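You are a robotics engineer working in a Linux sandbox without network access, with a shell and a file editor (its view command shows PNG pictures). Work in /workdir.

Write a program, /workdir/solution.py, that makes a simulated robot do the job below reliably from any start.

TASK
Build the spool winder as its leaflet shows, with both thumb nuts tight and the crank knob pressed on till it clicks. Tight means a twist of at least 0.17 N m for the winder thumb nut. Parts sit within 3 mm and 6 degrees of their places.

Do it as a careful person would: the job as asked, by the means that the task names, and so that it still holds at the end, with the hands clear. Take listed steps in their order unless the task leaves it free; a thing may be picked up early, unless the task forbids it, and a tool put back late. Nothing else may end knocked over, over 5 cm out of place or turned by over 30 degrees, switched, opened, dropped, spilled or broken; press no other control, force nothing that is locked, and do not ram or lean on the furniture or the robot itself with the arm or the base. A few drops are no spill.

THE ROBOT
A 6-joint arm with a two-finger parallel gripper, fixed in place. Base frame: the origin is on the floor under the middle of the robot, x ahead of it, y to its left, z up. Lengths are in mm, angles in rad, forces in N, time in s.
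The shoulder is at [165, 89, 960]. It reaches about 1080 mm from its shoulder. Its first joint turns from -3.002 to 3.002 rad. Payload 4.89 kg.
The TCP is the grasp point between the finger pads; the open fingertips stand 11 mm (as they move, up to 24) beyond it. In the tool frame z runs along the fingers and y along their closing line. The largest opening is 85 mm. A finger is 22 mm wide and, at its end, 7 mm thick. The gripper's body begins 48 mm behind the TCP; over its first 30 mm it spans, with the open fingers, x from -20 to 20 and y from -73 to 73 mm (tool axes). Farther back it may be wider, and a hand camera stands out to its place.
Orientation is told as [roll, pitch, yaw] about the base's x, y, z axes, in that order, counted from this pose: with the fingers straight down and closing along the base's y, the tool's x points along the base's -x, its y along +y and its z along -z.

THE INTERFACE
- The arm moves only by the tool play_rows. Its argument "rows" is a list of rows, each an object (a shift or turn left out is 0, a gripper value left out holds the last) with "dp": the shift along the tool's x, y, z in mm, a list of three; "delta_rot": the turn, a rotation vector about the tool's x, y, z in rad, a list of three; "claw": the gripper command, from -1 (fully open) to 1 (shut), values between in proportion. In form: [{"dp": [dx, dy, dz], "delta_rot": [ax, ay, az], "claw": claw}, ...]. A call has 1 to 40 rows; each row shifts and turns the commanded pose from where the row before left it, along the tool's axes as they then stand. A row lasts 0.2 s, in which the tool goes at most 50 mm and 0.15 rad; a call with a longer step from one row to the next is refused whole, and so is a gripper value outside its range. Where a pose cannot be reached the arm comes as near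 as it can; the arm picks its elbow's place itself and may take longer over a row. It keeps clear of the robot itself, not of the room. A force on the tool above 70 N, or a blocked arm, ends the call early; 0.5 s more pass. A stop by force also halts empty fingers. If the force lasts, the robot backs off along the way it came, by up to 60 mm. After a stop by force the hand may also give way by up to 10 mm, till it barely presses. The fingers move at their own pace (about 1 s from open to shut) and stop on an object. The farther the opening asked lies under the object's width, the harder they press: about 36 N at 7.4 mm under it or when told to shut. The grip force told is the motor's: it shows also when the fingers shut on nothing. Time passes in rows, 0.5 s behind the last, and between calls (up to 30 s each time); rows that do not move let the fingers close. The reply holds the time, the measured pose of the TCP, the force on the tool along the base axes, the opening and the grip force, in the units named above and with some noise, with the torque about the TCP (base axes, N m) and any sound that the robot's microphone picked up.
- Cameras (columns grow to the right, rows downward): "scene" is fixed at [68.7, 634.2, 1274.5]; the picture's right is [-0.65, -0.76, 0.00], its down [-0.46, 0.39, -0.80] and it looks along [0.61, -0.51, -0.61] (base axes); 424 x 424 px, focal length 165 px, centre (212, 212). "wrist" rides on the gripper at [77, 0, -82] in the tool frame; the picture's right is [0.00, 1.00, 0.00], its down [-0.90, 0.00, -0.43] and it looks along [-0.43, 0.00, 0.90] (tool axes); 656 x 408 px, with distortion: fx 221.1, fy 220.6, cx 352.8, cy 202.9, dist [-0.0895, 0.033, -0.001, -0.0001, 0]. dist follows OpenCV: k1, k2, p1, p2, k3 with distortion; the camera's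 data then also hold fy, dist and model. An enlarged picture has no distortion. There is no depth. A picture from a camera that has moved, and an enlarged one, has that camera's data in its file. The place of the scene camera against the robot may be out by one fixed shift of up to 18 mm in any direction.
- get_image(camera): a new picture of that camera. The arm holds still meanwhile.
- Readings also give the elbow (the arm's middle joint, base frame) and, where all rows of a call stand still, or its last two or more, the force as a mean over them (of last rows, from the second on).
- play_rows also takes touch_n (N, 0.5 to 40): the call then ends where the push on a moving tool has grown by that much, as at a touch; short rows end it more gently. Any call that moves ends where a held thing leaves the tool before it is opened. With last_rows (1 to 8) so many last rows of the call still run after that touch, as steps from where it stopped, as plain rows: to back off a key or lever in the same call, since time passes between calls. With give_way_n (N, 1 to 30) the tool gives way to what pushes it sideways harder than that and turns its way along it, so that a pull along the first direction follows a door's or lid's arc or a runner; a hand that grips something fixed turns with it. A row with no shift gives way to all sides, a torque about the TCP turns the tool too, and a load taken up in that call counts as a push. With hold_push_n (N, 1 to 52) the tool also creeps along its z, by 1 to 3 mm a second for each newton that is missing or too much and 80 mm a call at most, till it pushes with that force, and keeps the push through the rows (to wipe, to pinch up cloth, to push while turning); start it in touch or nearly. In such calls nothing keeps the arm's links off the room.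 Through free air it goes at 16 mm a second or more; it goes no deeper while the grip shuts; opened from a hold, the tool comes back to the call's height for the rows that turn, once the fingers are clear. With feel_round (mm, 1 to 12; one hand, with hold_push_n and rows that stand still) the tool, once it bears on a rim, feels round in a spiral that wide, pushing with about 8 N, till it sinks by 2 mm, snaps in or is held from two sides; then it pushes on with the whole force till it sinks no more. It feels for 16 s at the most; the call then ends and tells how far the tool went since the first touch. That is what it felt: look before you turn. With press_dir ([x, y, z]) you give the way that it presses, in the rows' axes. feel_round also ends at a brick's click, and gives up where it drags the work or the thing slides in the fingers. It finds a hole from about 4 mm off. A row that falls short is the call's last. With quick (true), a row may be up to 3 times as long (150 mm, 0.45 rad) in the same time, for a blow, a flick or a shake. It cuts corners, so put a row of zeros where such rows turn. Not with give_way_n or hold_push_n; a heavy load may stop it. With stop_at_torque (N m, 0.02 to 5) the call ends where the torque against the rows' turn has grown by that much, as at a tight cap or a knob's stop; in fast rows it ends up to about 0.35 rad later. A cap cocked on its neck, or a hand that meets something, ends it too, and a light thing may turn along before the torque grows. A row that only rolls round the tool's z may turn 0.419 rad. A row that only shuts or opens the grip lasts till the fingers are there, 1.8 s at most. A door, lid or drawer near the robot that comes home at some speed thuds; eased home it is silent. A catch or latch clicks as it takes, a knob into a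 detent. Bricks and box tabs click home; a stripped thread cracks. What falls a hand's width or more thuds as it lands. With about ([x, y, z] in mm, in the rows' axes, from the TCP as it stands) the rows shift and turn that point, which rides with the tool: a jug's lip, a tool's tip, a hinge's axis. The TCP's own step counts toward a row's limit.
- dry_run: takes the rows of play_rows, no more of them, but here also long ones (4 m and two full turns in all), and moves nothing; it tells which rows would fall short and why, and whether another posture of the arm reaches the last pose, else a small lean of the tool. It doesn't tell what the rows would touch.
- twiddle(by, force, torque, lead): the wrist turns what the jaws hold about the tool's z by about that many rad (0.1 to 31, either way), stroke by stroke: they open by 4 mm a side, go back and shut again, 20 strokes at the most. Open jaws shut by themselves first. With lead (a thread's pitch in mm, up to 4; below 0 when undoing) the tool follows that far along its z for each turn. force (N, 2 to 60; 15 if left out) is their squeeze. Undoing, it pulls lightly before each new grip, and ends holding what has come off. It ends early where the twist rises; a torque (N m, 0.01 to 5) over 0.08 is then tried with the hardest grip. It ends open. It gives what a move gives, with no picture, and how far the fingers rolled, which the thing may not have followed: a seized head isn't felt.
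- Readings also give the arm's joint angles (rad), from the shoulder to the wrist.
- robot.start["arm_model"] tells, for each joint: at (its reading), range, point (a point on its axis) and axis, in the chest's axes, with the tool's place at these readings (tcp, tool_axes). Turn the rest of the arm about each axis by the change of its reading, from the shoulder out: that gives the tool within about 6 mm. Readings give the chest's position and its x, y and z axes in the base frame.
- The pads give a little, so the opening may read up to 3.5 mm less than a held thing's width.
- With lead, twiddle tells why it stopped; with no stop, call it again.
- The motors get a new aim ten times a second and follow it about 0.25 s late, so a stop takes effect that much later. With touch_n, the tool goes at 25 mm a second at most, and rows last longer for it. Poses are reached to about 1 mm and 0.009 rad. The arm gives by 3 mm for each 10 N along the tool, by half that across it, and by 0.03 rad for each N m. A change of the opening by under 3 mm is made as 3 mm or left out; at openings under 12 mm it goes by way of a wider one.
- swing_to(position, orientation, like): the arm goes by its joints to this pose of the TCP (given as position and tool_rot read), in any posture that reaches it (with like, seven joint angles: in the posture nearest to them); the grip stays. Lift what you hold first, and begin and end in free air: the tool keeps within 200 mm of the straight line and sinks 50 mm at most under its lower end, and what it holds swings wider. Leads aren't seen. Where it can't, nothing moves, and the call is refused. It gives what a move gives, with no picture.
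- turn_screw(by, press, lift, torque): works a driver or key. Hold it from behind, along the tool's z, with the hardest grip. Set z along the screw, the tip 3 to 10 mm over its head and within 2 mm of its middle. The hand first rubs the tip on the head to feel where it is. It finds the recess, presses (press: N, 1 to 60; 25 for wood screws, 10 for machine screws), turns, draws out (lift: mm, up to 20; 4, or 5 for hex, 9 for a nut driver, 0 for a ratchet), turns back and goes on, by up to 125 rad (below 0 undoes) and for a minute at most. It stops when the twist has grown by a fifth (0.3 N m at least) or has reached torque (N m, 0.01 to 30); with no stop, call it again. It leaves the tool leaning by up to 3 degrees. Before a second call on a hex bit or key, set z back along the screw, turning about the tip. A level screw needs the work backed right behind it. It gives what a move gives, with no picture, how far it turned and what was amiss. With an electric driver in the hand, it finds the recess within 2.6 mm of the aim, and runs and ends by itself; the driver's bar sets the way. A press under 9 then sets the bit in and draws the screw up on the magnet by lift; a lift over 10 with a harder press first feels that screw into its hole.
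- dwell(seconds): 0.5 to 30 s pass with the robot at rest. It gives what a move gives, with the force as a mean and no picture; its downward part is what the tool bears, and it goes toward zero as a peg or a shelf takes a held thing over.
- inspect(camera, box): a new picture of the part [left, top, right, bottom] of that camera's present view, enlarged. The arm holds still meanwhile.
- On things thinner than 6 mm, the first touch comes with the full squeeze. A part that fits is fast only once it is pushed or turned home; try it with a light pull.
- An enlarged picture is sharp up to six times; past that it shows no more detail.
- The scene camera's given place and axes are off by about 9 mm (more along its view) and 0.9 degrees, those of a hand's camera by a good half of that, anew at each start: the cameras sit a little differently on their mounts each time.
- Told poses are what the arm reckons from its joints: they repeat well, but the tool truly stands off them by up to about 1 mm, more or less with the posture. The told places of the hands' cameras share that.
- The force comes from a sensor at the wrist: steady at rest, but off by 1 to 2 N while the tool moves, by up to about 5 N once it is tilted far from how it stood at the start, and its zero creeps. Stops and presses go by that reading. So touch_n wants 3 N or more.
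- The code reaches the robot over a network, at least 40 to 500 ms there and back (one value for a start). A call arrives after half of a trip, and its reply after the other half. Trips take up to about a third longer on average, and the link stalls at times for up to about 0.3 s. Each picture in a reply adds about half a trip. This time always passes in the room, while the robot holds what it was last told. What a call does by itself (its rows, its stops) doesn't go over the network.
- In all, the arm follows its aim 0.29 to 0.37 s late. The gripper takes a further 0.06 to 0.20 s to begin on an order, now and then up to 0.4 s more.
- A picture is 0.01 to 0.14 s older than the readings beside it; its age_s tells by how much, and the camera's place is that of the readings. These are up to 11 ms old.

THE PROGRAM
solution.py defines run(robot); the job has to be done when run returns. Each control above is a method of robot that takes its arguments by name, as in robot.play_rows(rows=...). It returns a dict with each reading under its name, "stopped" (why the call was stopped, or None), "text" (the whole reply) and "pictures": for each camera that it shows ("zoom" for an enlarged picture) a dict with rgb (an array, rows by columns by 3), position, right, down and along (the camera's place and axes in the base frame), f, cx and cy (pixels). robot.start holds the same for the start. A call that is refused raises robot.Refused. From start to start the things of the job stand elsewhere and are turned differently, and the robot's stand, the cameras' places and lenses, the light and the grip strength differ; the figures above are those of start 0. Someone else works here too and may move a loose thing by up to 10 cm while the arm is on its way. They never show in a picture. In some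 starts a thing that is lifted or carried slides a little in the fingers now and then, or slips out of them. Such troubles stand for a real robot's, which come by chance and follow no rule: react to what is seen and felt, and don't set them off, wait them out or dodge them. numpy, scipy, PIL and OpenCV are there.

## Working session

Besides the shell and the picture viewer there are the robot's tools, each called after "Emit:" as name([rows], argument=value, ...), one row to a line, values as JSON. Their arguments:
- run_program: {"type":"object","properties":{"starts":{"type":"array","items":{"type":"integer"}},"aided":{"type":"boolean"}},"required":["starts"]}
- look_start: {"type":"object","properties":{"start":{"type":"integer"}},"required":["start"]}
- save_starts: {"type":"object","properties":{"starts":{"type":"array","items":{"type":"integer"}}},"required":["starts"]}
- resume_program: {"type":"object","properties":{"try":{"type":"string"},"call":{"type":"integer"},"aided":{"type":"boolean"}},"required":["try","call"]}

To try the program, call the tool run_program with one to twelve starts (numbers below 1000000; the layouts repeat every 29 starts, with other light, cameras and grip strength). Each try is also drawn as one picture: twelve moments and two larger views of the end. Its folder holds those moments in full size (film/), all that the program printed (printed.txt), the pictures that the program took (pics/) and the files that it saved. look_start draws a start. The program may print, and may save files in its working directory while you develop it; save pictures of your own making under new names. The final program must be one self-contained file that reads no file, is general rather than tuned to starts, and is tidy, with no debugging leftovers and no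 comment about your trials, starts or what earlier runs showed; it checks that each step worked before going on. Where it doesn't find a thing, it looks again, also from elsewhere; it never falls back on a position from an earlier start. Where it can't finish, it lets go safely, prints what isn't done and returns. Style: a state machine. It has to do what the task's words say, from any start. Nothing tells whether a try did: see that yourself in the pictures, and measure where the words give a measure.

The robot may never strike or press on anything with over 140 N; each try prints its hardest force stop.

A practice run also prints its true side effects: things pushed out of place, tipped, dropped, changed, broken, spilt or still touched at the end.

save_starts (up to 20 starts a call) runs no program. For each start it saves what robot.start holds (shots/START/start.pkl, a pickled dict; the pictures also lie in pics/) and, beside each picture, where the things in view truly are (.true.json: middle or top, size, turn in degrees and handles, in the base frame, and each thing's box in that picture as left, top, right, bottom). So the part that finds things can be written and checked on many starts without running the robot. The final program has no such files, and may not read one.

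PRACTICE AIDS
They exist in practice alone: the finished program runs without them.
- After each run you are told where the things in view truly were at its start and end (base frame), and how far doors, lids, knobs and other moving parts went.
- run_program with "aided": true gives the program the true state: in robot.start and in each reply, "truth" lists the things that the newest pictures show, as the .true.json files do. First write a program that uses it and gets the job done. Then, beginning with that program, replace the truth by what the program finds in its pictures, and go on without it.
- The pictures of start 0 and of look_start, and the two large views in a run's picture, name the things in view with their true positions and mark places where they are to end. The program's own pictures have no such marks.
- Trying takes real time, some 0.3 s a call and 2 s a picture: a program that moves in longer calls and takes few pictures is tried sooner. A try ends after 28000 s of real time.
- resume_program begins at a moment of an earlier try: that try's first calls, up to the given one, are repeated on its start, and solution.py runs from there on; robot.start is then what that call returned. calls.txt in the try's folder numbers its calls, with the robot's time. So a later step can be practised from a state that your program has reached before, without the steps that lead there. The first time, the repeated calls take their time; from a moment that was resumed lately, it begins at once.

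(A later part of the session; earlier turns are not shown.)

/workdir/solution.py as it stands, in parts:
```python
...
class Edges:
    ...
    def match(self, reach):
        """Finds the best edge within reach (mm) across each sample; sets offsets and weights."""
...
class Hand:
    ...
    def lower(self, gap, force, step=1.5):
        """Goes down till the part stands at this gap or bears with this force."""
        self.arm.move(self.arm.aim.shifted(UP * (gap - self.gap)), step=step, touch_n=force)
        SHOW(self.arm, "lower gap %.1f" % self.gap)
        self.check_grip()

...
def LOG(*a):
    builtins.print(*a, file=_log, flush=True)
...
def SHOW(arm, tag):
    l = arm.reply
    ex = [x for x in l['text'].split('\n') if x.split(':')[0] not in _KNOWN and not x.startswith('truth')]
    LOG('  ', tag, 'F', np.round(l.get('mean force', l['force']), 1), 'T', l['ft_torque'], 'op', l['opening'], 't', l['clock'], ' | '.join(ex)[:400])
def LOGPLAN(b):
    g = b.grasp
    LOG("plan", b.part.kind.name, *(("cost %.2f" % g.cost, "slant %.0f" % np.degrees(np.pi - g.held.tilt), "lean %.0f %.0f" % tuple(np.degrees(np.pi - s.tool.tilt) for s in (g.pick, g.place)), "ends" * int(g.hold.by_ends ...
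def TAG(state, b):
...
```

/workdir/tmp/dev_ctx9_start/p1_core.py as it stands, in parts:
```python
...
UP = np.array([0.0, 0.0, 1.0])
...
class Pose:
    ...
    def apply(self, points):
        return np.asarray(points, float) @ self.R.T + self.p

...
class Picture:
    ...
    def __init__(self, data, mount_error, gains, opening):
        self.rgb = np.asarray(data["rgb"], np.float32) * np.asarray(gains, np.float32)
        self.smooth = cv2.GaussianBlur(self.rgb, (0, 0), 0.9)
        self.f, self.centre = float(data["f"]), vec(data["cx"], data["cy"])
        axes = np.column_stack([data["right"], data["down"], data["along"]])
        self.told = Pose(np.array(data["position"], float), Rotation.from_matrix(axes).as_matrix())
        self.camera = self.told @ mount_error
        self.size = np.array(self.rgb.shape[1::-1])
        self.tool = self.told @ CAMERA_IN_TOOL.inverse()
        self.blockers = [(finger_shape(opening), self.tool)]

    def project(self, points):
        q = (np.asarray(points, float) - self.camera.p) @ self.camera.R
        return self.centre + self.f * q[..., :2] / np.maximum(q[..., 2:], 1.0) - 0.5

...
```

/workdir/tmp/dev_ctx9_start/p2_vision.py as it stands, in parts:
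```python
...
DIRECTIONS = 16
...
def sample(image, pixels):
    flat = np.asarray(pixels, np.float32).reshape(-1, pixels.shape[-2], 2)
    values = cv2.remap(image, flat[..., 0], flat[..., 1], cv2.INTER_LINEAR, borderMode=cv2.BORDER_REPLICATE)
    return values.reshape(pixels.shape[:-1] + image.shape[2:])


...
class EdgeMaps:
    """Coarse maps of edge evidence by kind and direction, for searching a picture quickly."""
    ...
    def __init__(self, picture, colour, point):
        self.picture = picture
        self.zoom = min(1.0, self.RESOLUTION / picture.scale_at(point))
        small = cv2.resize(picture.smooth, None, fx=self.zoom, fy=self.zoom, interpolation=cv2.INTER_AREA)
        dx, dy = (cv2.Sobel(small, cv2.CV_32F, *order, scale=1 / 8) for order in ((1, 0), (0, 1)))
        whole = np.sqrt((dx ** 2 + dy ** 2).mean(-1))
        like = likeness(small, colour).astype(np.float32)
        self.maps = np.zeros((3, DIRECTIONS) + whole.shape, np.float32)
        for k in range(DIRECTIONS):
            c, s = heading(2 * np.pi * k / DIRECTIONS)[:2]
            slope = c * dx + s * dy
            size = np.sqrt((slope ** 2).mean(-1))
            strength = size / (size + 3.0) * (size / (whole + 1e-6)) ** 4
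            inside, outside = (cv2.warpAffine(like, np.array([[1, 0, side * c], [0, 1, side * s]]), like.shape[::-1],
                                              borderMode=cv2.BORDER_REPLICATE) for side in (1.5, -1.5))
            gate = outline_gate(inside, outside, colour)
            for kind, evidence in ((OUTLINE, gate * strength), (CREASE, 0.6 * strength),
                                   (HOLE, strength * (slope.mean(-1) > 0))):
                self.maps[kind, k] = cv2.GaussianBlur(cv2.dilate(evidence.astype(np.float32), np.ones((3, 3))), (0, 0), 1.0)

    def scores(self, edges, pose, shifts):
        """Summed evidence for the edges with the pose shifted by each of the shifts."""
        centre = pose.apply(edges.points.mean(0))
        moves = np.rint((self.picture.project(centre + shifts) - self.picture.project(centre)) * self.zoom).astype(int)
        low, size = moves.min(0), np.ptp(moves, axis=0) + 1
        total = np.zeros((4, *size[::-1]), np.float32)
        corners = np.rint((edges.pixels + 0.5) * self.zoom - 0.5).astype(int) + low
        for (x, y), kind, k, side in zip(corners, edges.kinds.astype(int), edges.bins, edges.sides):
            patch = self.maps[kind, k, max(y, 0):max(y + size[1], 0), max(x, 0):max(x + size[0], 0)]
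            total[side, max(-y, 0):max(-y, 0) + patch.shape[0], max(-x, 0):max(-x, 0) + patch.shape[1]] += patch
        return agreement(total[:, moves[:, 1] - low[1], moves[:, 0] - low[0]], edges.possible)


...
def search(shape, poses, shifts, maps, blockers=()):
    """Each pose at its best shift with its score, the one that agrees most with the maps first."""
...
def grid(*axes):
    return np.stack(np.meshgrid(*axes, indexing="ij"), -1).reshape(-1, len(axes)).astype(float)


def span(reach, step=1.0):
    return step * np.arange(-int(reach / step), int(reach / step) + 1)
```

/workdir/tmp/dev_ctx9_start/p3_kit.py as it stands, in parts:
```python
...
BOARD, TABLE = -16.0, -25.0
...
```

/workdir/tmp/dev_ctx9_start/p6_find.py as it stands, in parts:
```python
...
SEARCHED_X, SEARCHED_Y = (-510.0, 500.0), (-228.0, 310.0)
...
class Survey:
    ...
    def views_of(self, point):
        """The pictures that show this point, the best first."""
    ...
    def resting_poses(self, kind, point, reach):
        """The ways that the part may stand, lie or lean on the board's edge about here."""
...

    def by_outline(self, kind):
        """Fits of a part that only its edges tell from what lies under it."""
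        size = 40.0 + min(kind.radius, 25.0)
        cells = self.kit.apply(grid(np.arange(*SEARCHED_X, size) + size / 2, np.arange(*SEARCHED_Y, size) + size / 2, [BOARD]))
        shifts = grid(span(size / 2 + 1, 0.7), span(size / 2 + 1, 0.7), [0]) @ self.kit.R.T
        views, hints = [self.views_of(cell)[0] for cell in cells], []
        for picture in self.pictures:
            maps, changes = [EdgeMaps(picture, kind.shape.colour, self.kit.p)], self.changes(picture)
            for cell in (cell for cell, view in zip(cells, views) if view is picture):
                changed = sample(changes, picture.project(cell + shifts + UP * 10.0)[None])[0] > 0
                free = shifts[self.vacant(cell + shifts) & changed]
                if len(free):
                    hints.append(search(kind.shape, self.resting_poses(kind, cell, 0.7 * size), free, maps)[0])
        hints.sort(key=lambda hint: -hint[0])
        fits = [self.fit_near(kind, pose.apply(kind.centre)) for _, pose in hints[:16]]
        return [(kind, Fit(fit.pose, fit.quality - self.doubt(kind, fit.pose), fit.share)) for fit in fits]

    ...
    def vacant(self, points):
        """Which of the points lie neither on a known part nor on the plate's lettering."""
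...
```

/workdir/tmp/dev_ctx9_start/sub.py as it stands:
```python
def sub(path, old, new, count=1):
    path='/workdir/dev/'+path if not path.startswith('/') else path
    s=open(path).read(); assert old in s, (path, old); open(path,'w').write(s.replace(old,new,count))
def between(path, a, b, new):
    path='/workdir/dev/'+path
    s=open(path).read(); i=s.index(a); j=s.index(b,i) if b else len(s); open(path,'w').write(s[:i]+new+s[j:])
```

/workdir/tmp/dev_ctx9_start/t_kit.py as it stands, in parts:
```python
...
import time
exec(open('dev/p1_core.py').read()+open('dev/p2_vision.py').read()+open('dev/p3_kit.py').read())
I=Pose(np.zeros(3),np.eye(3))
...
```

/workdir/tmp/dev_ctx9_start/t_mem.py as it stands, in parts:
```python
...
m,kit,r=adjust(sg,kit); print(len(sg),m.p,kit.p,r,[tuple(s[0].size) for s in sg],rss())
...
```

```bash
cd /workdir; cat dev/p9_hand.py; cat dev/sub.py
```

```text
# ----------------------------------------------------------------------------- handling the parts

GOOD_TWIST, LEAST_TWIST = 0.26, 0.22    # N m that a nut should bear, and has to; the task asks for 0.17


class Hand:
    """Picks a part up, carries it and fits it."""

    def __init__(self, gauge):
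        self.gauge, self.pilot, self.arm, self.world = gauge, gauge.pilot, gauge.arm, gauge.world
        self.part = self.held = self.plan = self.goal = None

    @property
    def holding(self):
        return self.part is not None and -5.0 < self.arm.opening - self.plan.hold.width < 2.5

    @property
    def gap(self):
        """How far the held part stands above its goal."""
        return (self.arm.pose @ self.held).p[2] - self.goal.p[2]

    def check_grip(self):
        if not self.holding:
            raise Setback("the fingers read %.0f mm: they do not hold the %s" % (self.arm.opening, self.part.kind.name))

    def pick(self, part, plan):
        arm, kind, tool = self.arm, part.kind, plan.pick.tool
        part.pose, part.fallen = tool @ plan.held, True
        terrain = self.world.terrain()
        rise = max(12.0 - terrain.hand_gap(tool, plan.pick.opening, terrain.ROOMY),
                   12.0 + part.pose.apply(kind.points)[:, 2].max() - tool.apply(hand_points(round(plan.pick.opening))[0])[:, 2].min())
        self.pilot.travel(tool.shifted(UP * rise), terrain, opening=plan.pick.opening)
        if not self.gauge.last_look(part):
            raise Setback("the %s is no longer where it was measured" % kind.name)
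        tool = part.pose @ plan.held.inverse()
        arm.settle(tool.shifted(UP * rise))
        if arm.move(tool, step=4.0, touch_n=6.0, rest=1) and arm.pose.p[2] > tool.p[2] + 1.5:
            raise Setback("the fingers met something %.0f mm above the grip" % (arm.pose.p[2] - tool.p[2]))
        if kind.width < THIN and part.pose.tilt > 1.0:
            arm.move(tool.shifted(UP * -2.0), step=0.5, touch_n=3.0)
        self.part, self.plan, self.held = part, plan, plan.held
        arm.set_opening(0.0)
        SHOW(arm, "grip")
        self.check_grip()
        self.held = self.centred(arm.pose.inverse() @ part.pose)
        self.pilot.go(arm.line(arm.aim, arm.aim.shifted(UP * 18.0), 6.0))
        self.check_grip()

    def centred(self, held):
        """The pose that the closing pads give the part: midway between them."""
        if self.plan.hold.by_ends:
            return held.shifted(vec(0.0, -held.apply(self.part.kind.centre)[1], 0.0))
        point = held.p + held.axis * ((self.plan.hold.grip - held.p) @ held.axis)
        held = held.turned(swing_between(held.axis, held.axis * vec(1, 0, 1)), point).shifted(vec(0.0, -point[1], 0.0))
        if self.part.kind is BRIDGE:
            held = held.spun(-wrap(np.arctan2(-held.R[1, 0], held.R[1, 1]), np.pi))
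        return held

    def carry(self, height):
        """Brings the part to this height over its goal, allowing for what it has slid in the fingers."""
        kind = self.part.kind
        self.goal = self.plan.goal
        over = self.goal.shifted(UP * (height + 12.0))
        self.pilot.travel(over @ self.held.inverse(), self.world.terrain(self.part), load=self.held.apply(kind.points))
        self.check_grip()
        self.held = self.gauge.in_hand(kind, self.held, self.plan.hold.grip)
        self.aim(height)

    def aim(self, height):
        self.arm.settle(self.goal.shifted(UP * height) @ self.held.inverse())
        self.check_grip()
        LOG("aim", (self.world.kit.R.T @ ((self.arm.pose @ self.held).p - self.goal.p)).round(2))

    def lower(self, gap, force, step=1.5):
        """Goes down till the part stands at this gap or bears with this force."""
        self.arm.move(self.arm.aim.shifted(UP * (gap - self.gap)), step=step, touch_n=force)
        SHOW(self.arm, "lower gap %.1f" % self.gap)
        self.check_grip()

    def bear_down(self, poses, force, **options):
        """Follows the poses while the held part is kept pressed down with this force."""
        self.arm.follow(poses, hold_push_n=force, press_dir=(self.arm.aim.R.T @ -UP).tolist(), **options)
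        self.arm.aim = self.arm.pose
        SHOW(self.arm, "bear gap %.1f" % self.gap)
        self.check_grip()

    def twisted(self, angle, centre=None):
        """The way of the tool that turns the held part about the vertical through its foot or the centre."""
        centre = (self.arm.pose @ self.held).p if centre is None else centre
        count = int(np.ceil(abs(angle) / 0.06))
        return [self.arm.aim.turned(UP * angle * k / count, centre) for k in range(1, count + 1)]

    def swing(self, angle, centre):
        """Turns the held, seated part, with the gears under it, about this centre."""
        self.arm.follow(self.twisted(angle, centre), rest=1, touch_n=15.0)
        SHOW(self.arm, "swing %.2f" % angle)

    def slide_home(self, travel):
        """Lowers the part over its peg or into its hole. Where it bears on the rim, it is tried
        at places round about, and at last slid round under a push.
        """
        end, over = self.plan.place.drop or -1.5, self.arm.aim
        self.lower(end, 6.0)
        if self.gap > travel - 3.0:
            self.lower(end, 12.0, step=1.0)
        for radius, angle in (*grid([1.4], SPINS[::4]), *grid([2.8], SPINS[::2])):
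            if self.gap > travel - 3.0:
                self.pilot.go([self.arm.aim.shifted(UP * 3.5)])
                self.arm.settle(Pose(vec(*over.p[:2], self.arm.aim.p[2]) + radius * heading(angle), over.R))
                self.lower(end, 7.0)
        if self.gap > travel - 3.0:
            self.pilot.go([self.arm.aim.shifted(UP * 3.5), Pose(vec(*over.p[:2], self.arm.aim.p[2] + 2.0), over.R)])
            self.bear_down([self.arm.aim] * 4, 9.0, feel_round=7.0)
            if self.gap > travel - 3.0:
                raise Setback("the %s does not find its way in" % self.part.kind.name)
            self.lower(end, 6.0)

    def fit_loose(self, travel):
        """A part that catches on a shoulder on its way down is moved in a small circle under a light push."""
        self.slide_home(travel)
        drop = self.plan.place.drop
        for radius in (0.0, 1.0, 1.5):
            if self.gap > drop + 1.5 and radius:
                middle = self.arm.aim
                self.bear_down([middle.shifted(radius * heading(k * np.pi / 6)) for k in range(13)] + [middle], 4.0)
            if self.gap > drop + 1.5:
                self.lower(drop - 4.0, 12.0, step=1.0)

    def fit_gear(self, travel):
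        """Where the teeth meet those of its neighbour, the gear is lifted and turned a little."""
        self.slide_home(travel)
        for angle in (0.1, 0.1, -0.3, -0.1):
            if self.gap < 1.5:
                break
            self.pilot.go([self.arm.aim.shifted(UP * 3.0)])
            self.pilot.go(self.twisted(angle))
            self.goal = self.goal.spun(angle)
            self.lower(-1.5, 6.0)

    def fit_pin(self, travel):
        self.slide_home(travel)
        self.lower(-6.0, 14.0, step=0.7)

    def fit_crank(self, travel):
        self.fit_loose(travel)
        angle = wrap(bearing(self.world.kit.R[:, 0]) - bearing(self.goal.R[:, 0]))
        if self.gap < 2.5 and abs(angle) > 0.05:
            self.swing(angle, self.goal.p)
            self.goal = self.goal.spun(angle)

    def fit_hub(self, travel):
        """The hub's square socket is hidden: it is turned under a light push till it begins to sink."""
        self.lower(-1.5, 5.0)
        way, top = np.sign(self.arm.kin.solve(self.arm.pose)[1]) or 1.0, self.gap
        for _ in range(18):
            if self.gap < top - 1.0 or self.gap < travel - 2.0:
                self.lower(-2.5, 12.0, step=1.0)
                if self.gap < travel - 8.0:
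                    return
                top = self.gap
            self.bear_down(self.twisted(0.18 * way), 3.0)
        raise Setback("the hub does not sink onto its square")

    def fit_knob(self, travel):
        self.slide_home(travel)
        if not self.arm.clicks:
            self.lower(-12.0, 30.0, step=0.7)

    def fingers_to(self, tool, opening):
        """Brings the empty fingers down to a pose at a seated part."""
        self.pilot.travel(tool.shifted(UP * 25.0), self.world.terrain(), opening=opening)
        if self.arm.move(tool, step=3.0, touch_n=6.0, rest=1) and self.arm.pose.p[2] > tool.p[2] + 1.5:
            raise Setback("the fingers met something on their way down")
        self.arm.settle(tool)

    def run_down(self, tool, height):
        """Screws the nut down from this height till it stops; the tool's pose is for the seated nut."""
        for _ in range(6):
            self.arm.settle(tool.shifted(UP * height))
            stopped = self.arm.twiddle(by=31.0, force=15.0, torque=0.25, lead=1.0)
            SHOW(self.arm, "twiddle from %.1f to %.1f" % (height, self.arm.pose.p[2] - tool.p[2]))
            height = max(height - 2.5, 0.0)
            if stopped:
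                return
        raise Setback("the nut turns without coming tight")

    def tighten(self, tool):
        """Turns the nut on in small steps with the hardest grip. Returns the twist that it has borne twice."""
        arm, opening, twists = self.arm, self.arm.opening, [0.0, 0.0]
        for _ in range(4):
            arm.settle(tool.turned(UP * 0.45, tool.p))
            rest, steps = arm.twist, 0
            arm.set_opening(0.0)
            while steps < 18 and sorted(twists)[-2] < GOOD_TWIST:
                self.pilot.go([arm.aim.turned(-UP * 0.05, tool.p)])
                twists, steps = twists + [arm.twist - rest], steps + 1
            arm.set_opening(opening)
            LOG("twists", np.round(twists[-steps:], 2).tolist(), "rest", rest)
            if sorted(twists)[-2] >= GOOD_TWIST:
                break
        return sorted(twists)[-2]

    def press(self, tool):
        """Pushes down on a part with the shut fingertips; the tool's pose is for the first touch."""
        self.fingers_to(tool.shifted(UP * 8.0), 0.0)
        self.arm.move(tool.shifted(UP * -18.0), step=0.7, touch_n=38.0)
        SHOW(self.arm, "press")

    def push(self, tool, shift):
        """Slides a part before the shut fingertips. Returns how far they went."""
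        self.fingers_to(tool, 0.0)
        self.arm.move(tool.shifted(shift), step=5.0, touch_n=10.0)
        SHOW(self.arm, "push")
        length = (self.arm.pose.p - tool.p) @ unit(shift)
        self.withdraw(30.0)
        return length

    def drag(self, tool, shift):
        """Sets the shut fingertips on a part and moves them aside under a light push."""
        arm = self.arm
        self.fingers_to(tool.shifted(UP * 3.0), 0.0)
        arm.follow([arm.aim] * 5 + arm.line(arm.aim, arm.aim.shifted(shift), 2.0), hold_push_n=4.0)
        SHOW(arm, "drag %.0f dz %.1f" % (norm(shift), arm.pose.p[2] - tool.p[2]))
        arm.aim = arm.pose
        self.withdraw(30.0)

    def wind(self, tool, angle, centre):
        """Takes the seated knob with the tool at this pose and turns the crank by it."""
        self.fingers_to(tool, KNOB.width + 12.0)
        self.arm.set_opening(0.0)
        self.swing(angle, centre)
        self.arm.set_opening(KNOB.width + 12.0)

    def withdraw(self, height=15.0):
        self.pilot.go(self.arm.line(self.arm.aim, self.arm.aim.shifted(UP * height), 5.0))

    def set_down(self):
        self.lower(self.plan.place.drop or -4.0, 4.0)

    def put_back(self):
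        """Returns the held part to where it was taken from."""
        self.goal, self.plan.place = self.part.pose, self.plan.pick
        self.pilot.travel(self.goal.shifted(UP * 50.0) @ self.held.inverse(), self.world.terrain(self.part),
                          load=self.held.apply(self.part.kind.points))
        self.set_down()
        self.release()
        self.withdraw()

    def let_go(self):
        self.part = None
        self.arm.set_opening(self.plan.pick.opening)
        self.withdraw()

    def release(self):
        part = self.part
        part.pose = (self.arm.pose @ self.held).shifted(-UP * min(self.gap, self.plan.place.drop))
        part.fallen = part.pose.tilt > 0.3
        self.arm.set_opening(self.plan.place.opening)
        self.part = None
def sub(path, old, new, count=1):
    path='/workdir/dev/'+path if not path.startswith('/') else path
    s=open(path).read(); assert old in s, (path, old); open(path,'w').write(s.replace(old,new,count))
def between(path, a, b, new):
    path='/workdir/dev/'+path
    s=open(path).read(); i=s.index(a); j=s.index(b,i) if b else len(s); open(path,'w').write(s[:i]+new+s[j:])
```

```bash
cd /workdir; cat > /tmp/e.py <<'EOF'
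import sys; sys.path.insert(0,'/workdir/dev')
from sub import *
sub('p1_core.py','''        self.rgb = np.asarray(data["rgb"], np.float32) * np.asarray(gains, np.float32)
        self.smooth = cv2.GaussianBlur(self.rgb, (0, 0), 0.9)
''','''        self.smooth = cv2.GaussianBlur(np.asarray(data["rgb"], np.float32) * np.asarray(gains, np.float32), (0, 0), 0.9)
''')
sub('p1_core.py','np.array(self.rgb.shape[1::-1])','np.array(self.smooth.shape[1::-1])')
between('p6_find.py','    def by_outline(self, kind):','        hints.sort(','''    def hints(self, kind, picture, cells, size):
        """For each of these square cells of the table, the score and pose of the likeliest part in it."""
        shifts = grid(span(size / 2 + 1, 0.7), span(size / 2 + 1, 0.7), [0]) @ self.kit.R.T
        maps, changes = [EdgeMaps(picture, kind.shape.colour, self.kit.p)], self.changes(picture)
        for cell in cells:
            changed = sample(changes, picture.project(cell + shifts + UP * 10.0)[None])[0] > 0
            free = shifts[self.vacant(cell + shifts) & changed]
            if len(free):
                yield search(kind.shape, self.resting_poses(kind, cell, 0.7 * size), free, maps)[0]

    def by_outline(self, kind):
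        """Fits of a part that only its edges tell from what lies under it."""
        size = 40.0 + min(kind.radius, 25.0)
        cells = self.kit.apply(grid(np.arange(*SEARCHED_X, size) + size / 2, np.arange(*SEARCHED_Y, size) + size / 2, [BOARD]))
        views, hints = [self.views_of(cell)[0] for cell in cells], []
        for picture in self.pictures:
            hints += self.hints(kind, picture, cells[[view is picture for view in views]], size)
''')
EOF
python3 /tmp/e.py; echo 'Picture.rgb=property(lambda s:s.smooth)' >> dev/ov.py; OMP_NUM_THREADS=1 python3 dev/t_mem.py | cut -c1-400
```

```text
base 96.01953125
6 [ 1.62173635 -3.68298464 -3.27094226] [391.28265422 585.65077292 764.68751845] 0.15382377081273527 [(np.int64(656), np.int64(412)), (np.int64(656), np.int64(412)), (np.int64(656), np.int64(412)), (np.int64(656), np.int64(412)), (np.int64(656), np.int64(412)), (np.int64(656), np.int64(412))] 227.05078125
12 [(np.int64(656), np.int64(412)), (np.int64(656), np.int64(412)), (np.int64(656), np.int64(412)), (np.int64(656), np.int64(412)), (np.int64(656), np.int64(412)), (np.int64(656), np.int64(412)), (np.int64(656), np.int64(412)), (np.int64(656), np.int64(412)), (np.int64(656), np.int64(412)), (np.int64(656), np.int64(412)), (np.int64(656), np.int64(412)), (np.int64(656), np.int64(412))] 227.05078125
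8 1.2 s 227.05078125
9 1.4 s 227.05078125
10 1.6 s 227.05078125
11 1.7 s 227.05078125
13 2.0 s 227.05078125
14 2.1 s 227.05078125
17 5.5 s 227.05078125
18 10.8 s 283.14453125
20 18.0 s 283.16796875
18.124145350000003 283.16796875
[('crank', [536.9, 750.9, 753.7]), ('crank gear', [129.4, 620.8, 778.8]), ('double gear', [3.6, 536.7, 765.2]), ('idler gear', [154.5, 454.8, 759.4]), ('spindle gear', [76.5, 433.5, 772.5]), ('thumb nut', [789.8, 401.3, 755.7]), ('thumb nut', [590.5, 519.6, 755.7]), ('guide roller', [688.5, 603.0, 756.7]), ('crank knob', [649.2, 787.1, 750.3]), ('pillar', [505.3, 408.5, 765.5]), ('pillar', [694.5,
```

```bash
cd /workdir; cat > /tmp/e.py <<'EOF'
import sys; sys.path.insert(0,'/workdir/dev')
from sub import *
sub('p2_vision.py','self.maps = np.zeros((3, DIRECTIONS) + whole.shape, np.float32)','self.maps = np.zeros((3, DIRECTIONS) + whole.shape, np.uint8)')
sub('p2_vision.py','''                self.maps[kind, k] = cv2.GaussianBlur(cv2.dilate(evidence.astype(np.float32), np.ones((3, 3))), (0, 0), 1.0)
''','''                spread = cv2.GaussianBlur(cv2.dilate(evidence.astype(np.float32), np.ones((3, 3))), (0, 0), 1.0)
                self.maps[kind, k] = cv2.convertScaleAbs(spread, alpha=255.0)
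''')
sub('p2_vision.py','total = np.zeros((4, *size[::-1]), np.float32)','total = np.zeros((4, *size[::-1]), np.uint16)')
sub('p2_vision.py','moves[:, 0] - low[0]], edges.possible)','moves[:, 0] - low[0]] / 255.0, edges.possible)')
EOF
python3 /tmp/e.py; OMP_NUM_THREADS=1 python3 dev/t_mem.py | cut -c1-600 | tail -n +4
```

```text
8 1.3 s 197.453125
9 1.5 s 197.578125
10 1.6 s 197.578125
11 1.7 s 197.578125
13 2.0 s 197.578125
14 2.1 s 197.578125
17 5.8 s 197.703125
18 11.4 s 247.62109375
20 18.9 s 247.6484375
19.033538684 247.6484375
[('crank', [536.9, 750.9, 753.7]), ('crank gear', [129.4, 620.8, 778.8]), ('double gear', [3.6, 536.7, 765.2]), ('idler gear', [154.5, 454.8, 759.4]), ('spindle gear', [76.5, 433.5, 772.5]), ('thumb nut', [789.8, 401.3, 755.7]), ('thumb nut', [590.5, 519.6, 755.7]), ('guide roller', [688.5, 603.0, 756.7]), ('crank knob', [649.2, 787.1, 750.3]), ('pillar', [505.3, 408.5, 765.5]), ('pillar', [694.5, 656.1, 765.7]), ('spool hub', [648.4, 388.5, 779.8]), ('spacer', [517.6, 502.8, 754.5]), ('spacer', [653.6, 734.5, 745.6])]
```

```bash
cd /workdir; cat > dev/final.py <<'EOF'
"""clean build -> solution.py (or argv[1]); reports unused names and long lines"""
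import glob,re,ast,sys,collections
out=sys.argv[1] if len(sys.argv)>1 else '/workdir/solution.py'
src=''.join(open(f).read() for f in sorted(glob.glob('/workdir/dev/p[0-9a-z]_*.py')))
src=''.join(l for l in src.splitlines(True) if not re.match(r'\s*(LOG|LOGPLAN|SHOW|TAG)\(',l))
assert not re.search(r'\b(LOG|LOGPLAN|SHOW|TAG|traceback|truth)\b',src)
tree=ast.parse(src); compile(src,out,'exec'); open(out,'w').write(src)
loads=collections.Counter(n.id for n in ast.walk(tree) if isinstance(n,ast.Name) and isinstance(n.ctx,ast.Load))
attrs=collections.Counter(n.attr for n in ast.walk(tree) if isinstance(n,ast.Attribute) and isinstance(n.ctx,ast.Load))
states={n.lower() for n in re.findall(r'(\w+) = auto\(\)',src)}
for n in ast.walk(tree):
    if isinstance(n,(ast.Import,ast.ImportFrom)):
        for a in n.names:
            if not loads[(a.asname or a.name)]: print('unused import',a.name)
    if isinstance(n,(ast.FunctionDef,ast.ClassDef)) and not loads[n.name] and not attrs[n.name] and not n.name.startswith('__') and n.name not in states|{'run'}: print('unused def',n.name)
    if isinstance(n,ast.Attribute) and isinstance(n.ctx,ast.Store) and not attrs[n.attr]: print('unused attr',n.attr,n.lineno)
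    if isinstance(n,ast.FunctionDef):
        L={m.id for m in ast.walk(n) if isinstance(m,ast.Name) and isinstance(m.ctx,ast.Load)}
        for m in ast.walk(n):
            if isinstance(m,ast.Name) and isinstance(m.ctx,ast.Store) and m.id not in L and m.id!='_': print('unused var',n.name,m.id)
        for a in n.args.args:
            if a.arg not in L and a.arg!='self': print('unused arg',n.name,a.arg)
for n in tree.body:
    if isinstance(n,ast.Assign):
        for m in ast.walk(n):
            if isinstance(m,ast.Name) and isinstance(m.ctx,ast.Store) and not loads[m.id]: print('unused const',m.id)
L=src.splitlines(); print(len(L),'lines;',sum(len(l)>120 for l in L),'over 120')
EOF
python3 dev/final.py /tmp/final.py; grep -nE '^.{121,}$' dev/p*.py | grep -vE ':\s*(LOG|SHOW)' | awk -F: '{print $1":"$2": "substr($0,index($0,$3))}'
```

```text
unused var touch_plate misfit
unused const CAMERA_LEAN
2539 lines; 35 over 120
dev/p2_vision.py:95:             if distance > radius and np.arccos(min(sight @ (middle - eye) / distance, 1.0)) > spread + np.arcsin(radius / distance):
dev/p2_vision.py:297:     return Fit(pose, total / (sum(view.possible.sum() for view in views) + 5.0), float(np.mean([v.share for v in views])))
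dev/p4_parts.py:70: PILLAR = Kind("pillar", Shape("black").turned([(8.9, 0), (8.9, 33.7)]).bore(3.3, 0, 33.7), 18, (0, 33.7), reversible=True)
dev/p4_parts.py:117:         return any(a.kind.bulk.reaches(a.pose.inverse().apply([b.centre]), 4.0) for a, b in ((self, other), (other, self)))
dev/p5_world.py:22:     body = np.vstack([box_points((60, 94), (-12, 12), (-112, -81), 8.0), box_points((36, 60), (-12, 12), (-115, -95), 8.0),
dev/p5_world.py:126:         for spot in sorted(spots[flat & inside], key=lambda spot: norm(spot - self.kit.p) + 0.5 * norm(spot - part.centre)):
dev/p5_world.py:155:             gap = min(terrain.arm_gap(pose) - 20.0, *(terrain.hand_gap(pose, width, terrain.WIDE) for width in openings))
dev/p6_find.py:71:         change = np.maximum(picture.smooth - cv2.dilate(old, slack), cv2.erode(old, slack) - picture.smooth) / (old + 30.0)
dev/p6_find.py:105:         ranked = search(kind.shape, self.resting_poses(kind, point, kind.radius), grid(span(reach, 0.6), span(reach, 0.6), [0]), maps)
dev/p6_find.py:141:         cells = self.kit.apply(grid(np.arange(*SEARCHED_X, size) + size / 2, np.arange(*SEARCHED_Y, size) + size / 2, [BOARD]))
dev/p6_find.py:166:             free &= ~((x > local[:, 0].min() - 2) & (x < local[:, 0].max() + 2) & (y > local[:, 1].min() - 2) & (y < local[:, 1].max() + 2))
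dev/p6_find.py:173:             if (fit.quality > least and self.world.lacks(kind) and not any(other.overlaps(part) for other in self.world.parts)
dev/p6_find.py:174:                     and not any(other.kind in lookalikes(kind) and norm(other.centre - part.centre) < 8.0 for other in doubted)):
dev/p6_find.py:186:             local = local[(np.abs(local[:, 0] - np.mean(BOARD_X)) > np.ptp(BOARD_X) / 2 + 10.0) | (local[:, 1] > BOARD_Y[1] + 10.0)]
dev/p7_gauge.py:15:         fit = refine(kind.shape, fit.pose, pictures, spreads, pivot=kind.centre, reaches=reaches[-3:], blockers=blockers)
dev/p7_gauge.py:70:             starts = [search(kind.shape, [pose.turned(pose.R @ swing, pose.apply(kind.centre)) for swing in swings], shifts, maps)[0][1]
dev/p7_gauge.py:79:         terrain, twins = self.world.terrain(part), [other for other in self.world.parts if other.kind in kinds and other is not part]
dev/p7_gauge.py:124:         fit = refine(kind.shape, part.pose, [picture], (0.7, 0.7, 0.2, 0, 0, 0), blockers=self.world.blockers(part.centre, part))
dev/p7_gauge.py:170:             ranked = search(shape, [pose.spun(spin) for spin in spins], grid(span(8, 0.5), span(8, 0.5), [0]), maps, blockers)
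dev/p7_gauge.py:183:             pictures += self.pilot.study(point + UP * 4.0, kind.radius + reach + 7.0, count, terrain, pictures, slant=0.7)
dev/p8_grasp.py:48:             if length > min(4.5, 0.3 * width) and inside.max() > min(3.5, 0.22 * width) and held.apply(kind.peg)[2] > -32.0:
dev/p8_grasp.py:189:         """A plan that lets an overturned part go as nearly upright as the wrist allows, so that it tips onto its foot."""
dev/p8_grasp.py:197:                     if goal.tilt < 1.3 and (stance := self.stance(goal @ held.inverse(), hold.width, 0.0, (0.0, 10.0, 20.0))):
dev/p8_grasp.py:198:                         plans.append(Plan(hold.cost + pick.cost + stance.cost + 5.0 * goal.tilt ** 2, pick, stance, held, hold))
dev/p8_grasp.py:206:         """Ways to slide the part with the shut fingertips to where it can be taken: the first tool pose and the shift."""
dev/p8_grasp.py:223:                     if self.supposing(self.world.rested(self.kind, settled, centre + way * (length - PUSH_SLACK))).ways_to_park():
dev/p8_grasp.py:236:             return sum(terrain.gaps(pose.apply(kind.points) + length * way, 0).min() > -2.5 for length in range(4, 64, 4))
dev/p8_grasp.py:243:             ends = [Pose(top + way * length, tool_rotation(bearing(way) + spin)) for length in (ahead, ahead + 2.0 * roll)]
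dev/p8_grasp.py:244:             if ahead > -5.5 and all(terrain.hand_gap(end, 0.0, 1) > 1.5 and self.kin.allows(end) and terrain.arm_gap(end) > 5.0
dev/p9_hand.py:33:                    12.0 + part.pose.apply(kind.points)[:, 2].max() - tool.apply(hand_points(round(plan.pick.opening))[0])[:, 2].min())
dev/pa_job.py:107:             tool = Pose(origin * vec(1, 1, 0) + heading(first + side) * 470.0 + UP * level, tool_rotation(first + side, -0.15))
dev/pa_job.py:112:             self.pilot.go(arm.arc(arm.aim, eye.viewpoint(bridge.apply([0, 80, 0]), bearing(bridge.R[:, 1]), 0.25, 400.0, 0.1)), rest=1)
dev/pa_job.py:123:         for x, y, side, slant, distance in ((-170, 20, 0.0, 0.1, 400), (170, 20, 0.0, 0.1, 400), (0, 130, 0.0, 0.1, 400),
dev/pa_job.py:164:         tools = [Pose(kit.apply([x, 28.0, fingertip(opening)]), tool_rotation(self.away)) for x in (10, 60, -50, 100, -100)]
dev/pa_job.py:383:         """Looks whether the part sits in its place, as sighted or as felt. The knob's place goes round with the crank."""
```

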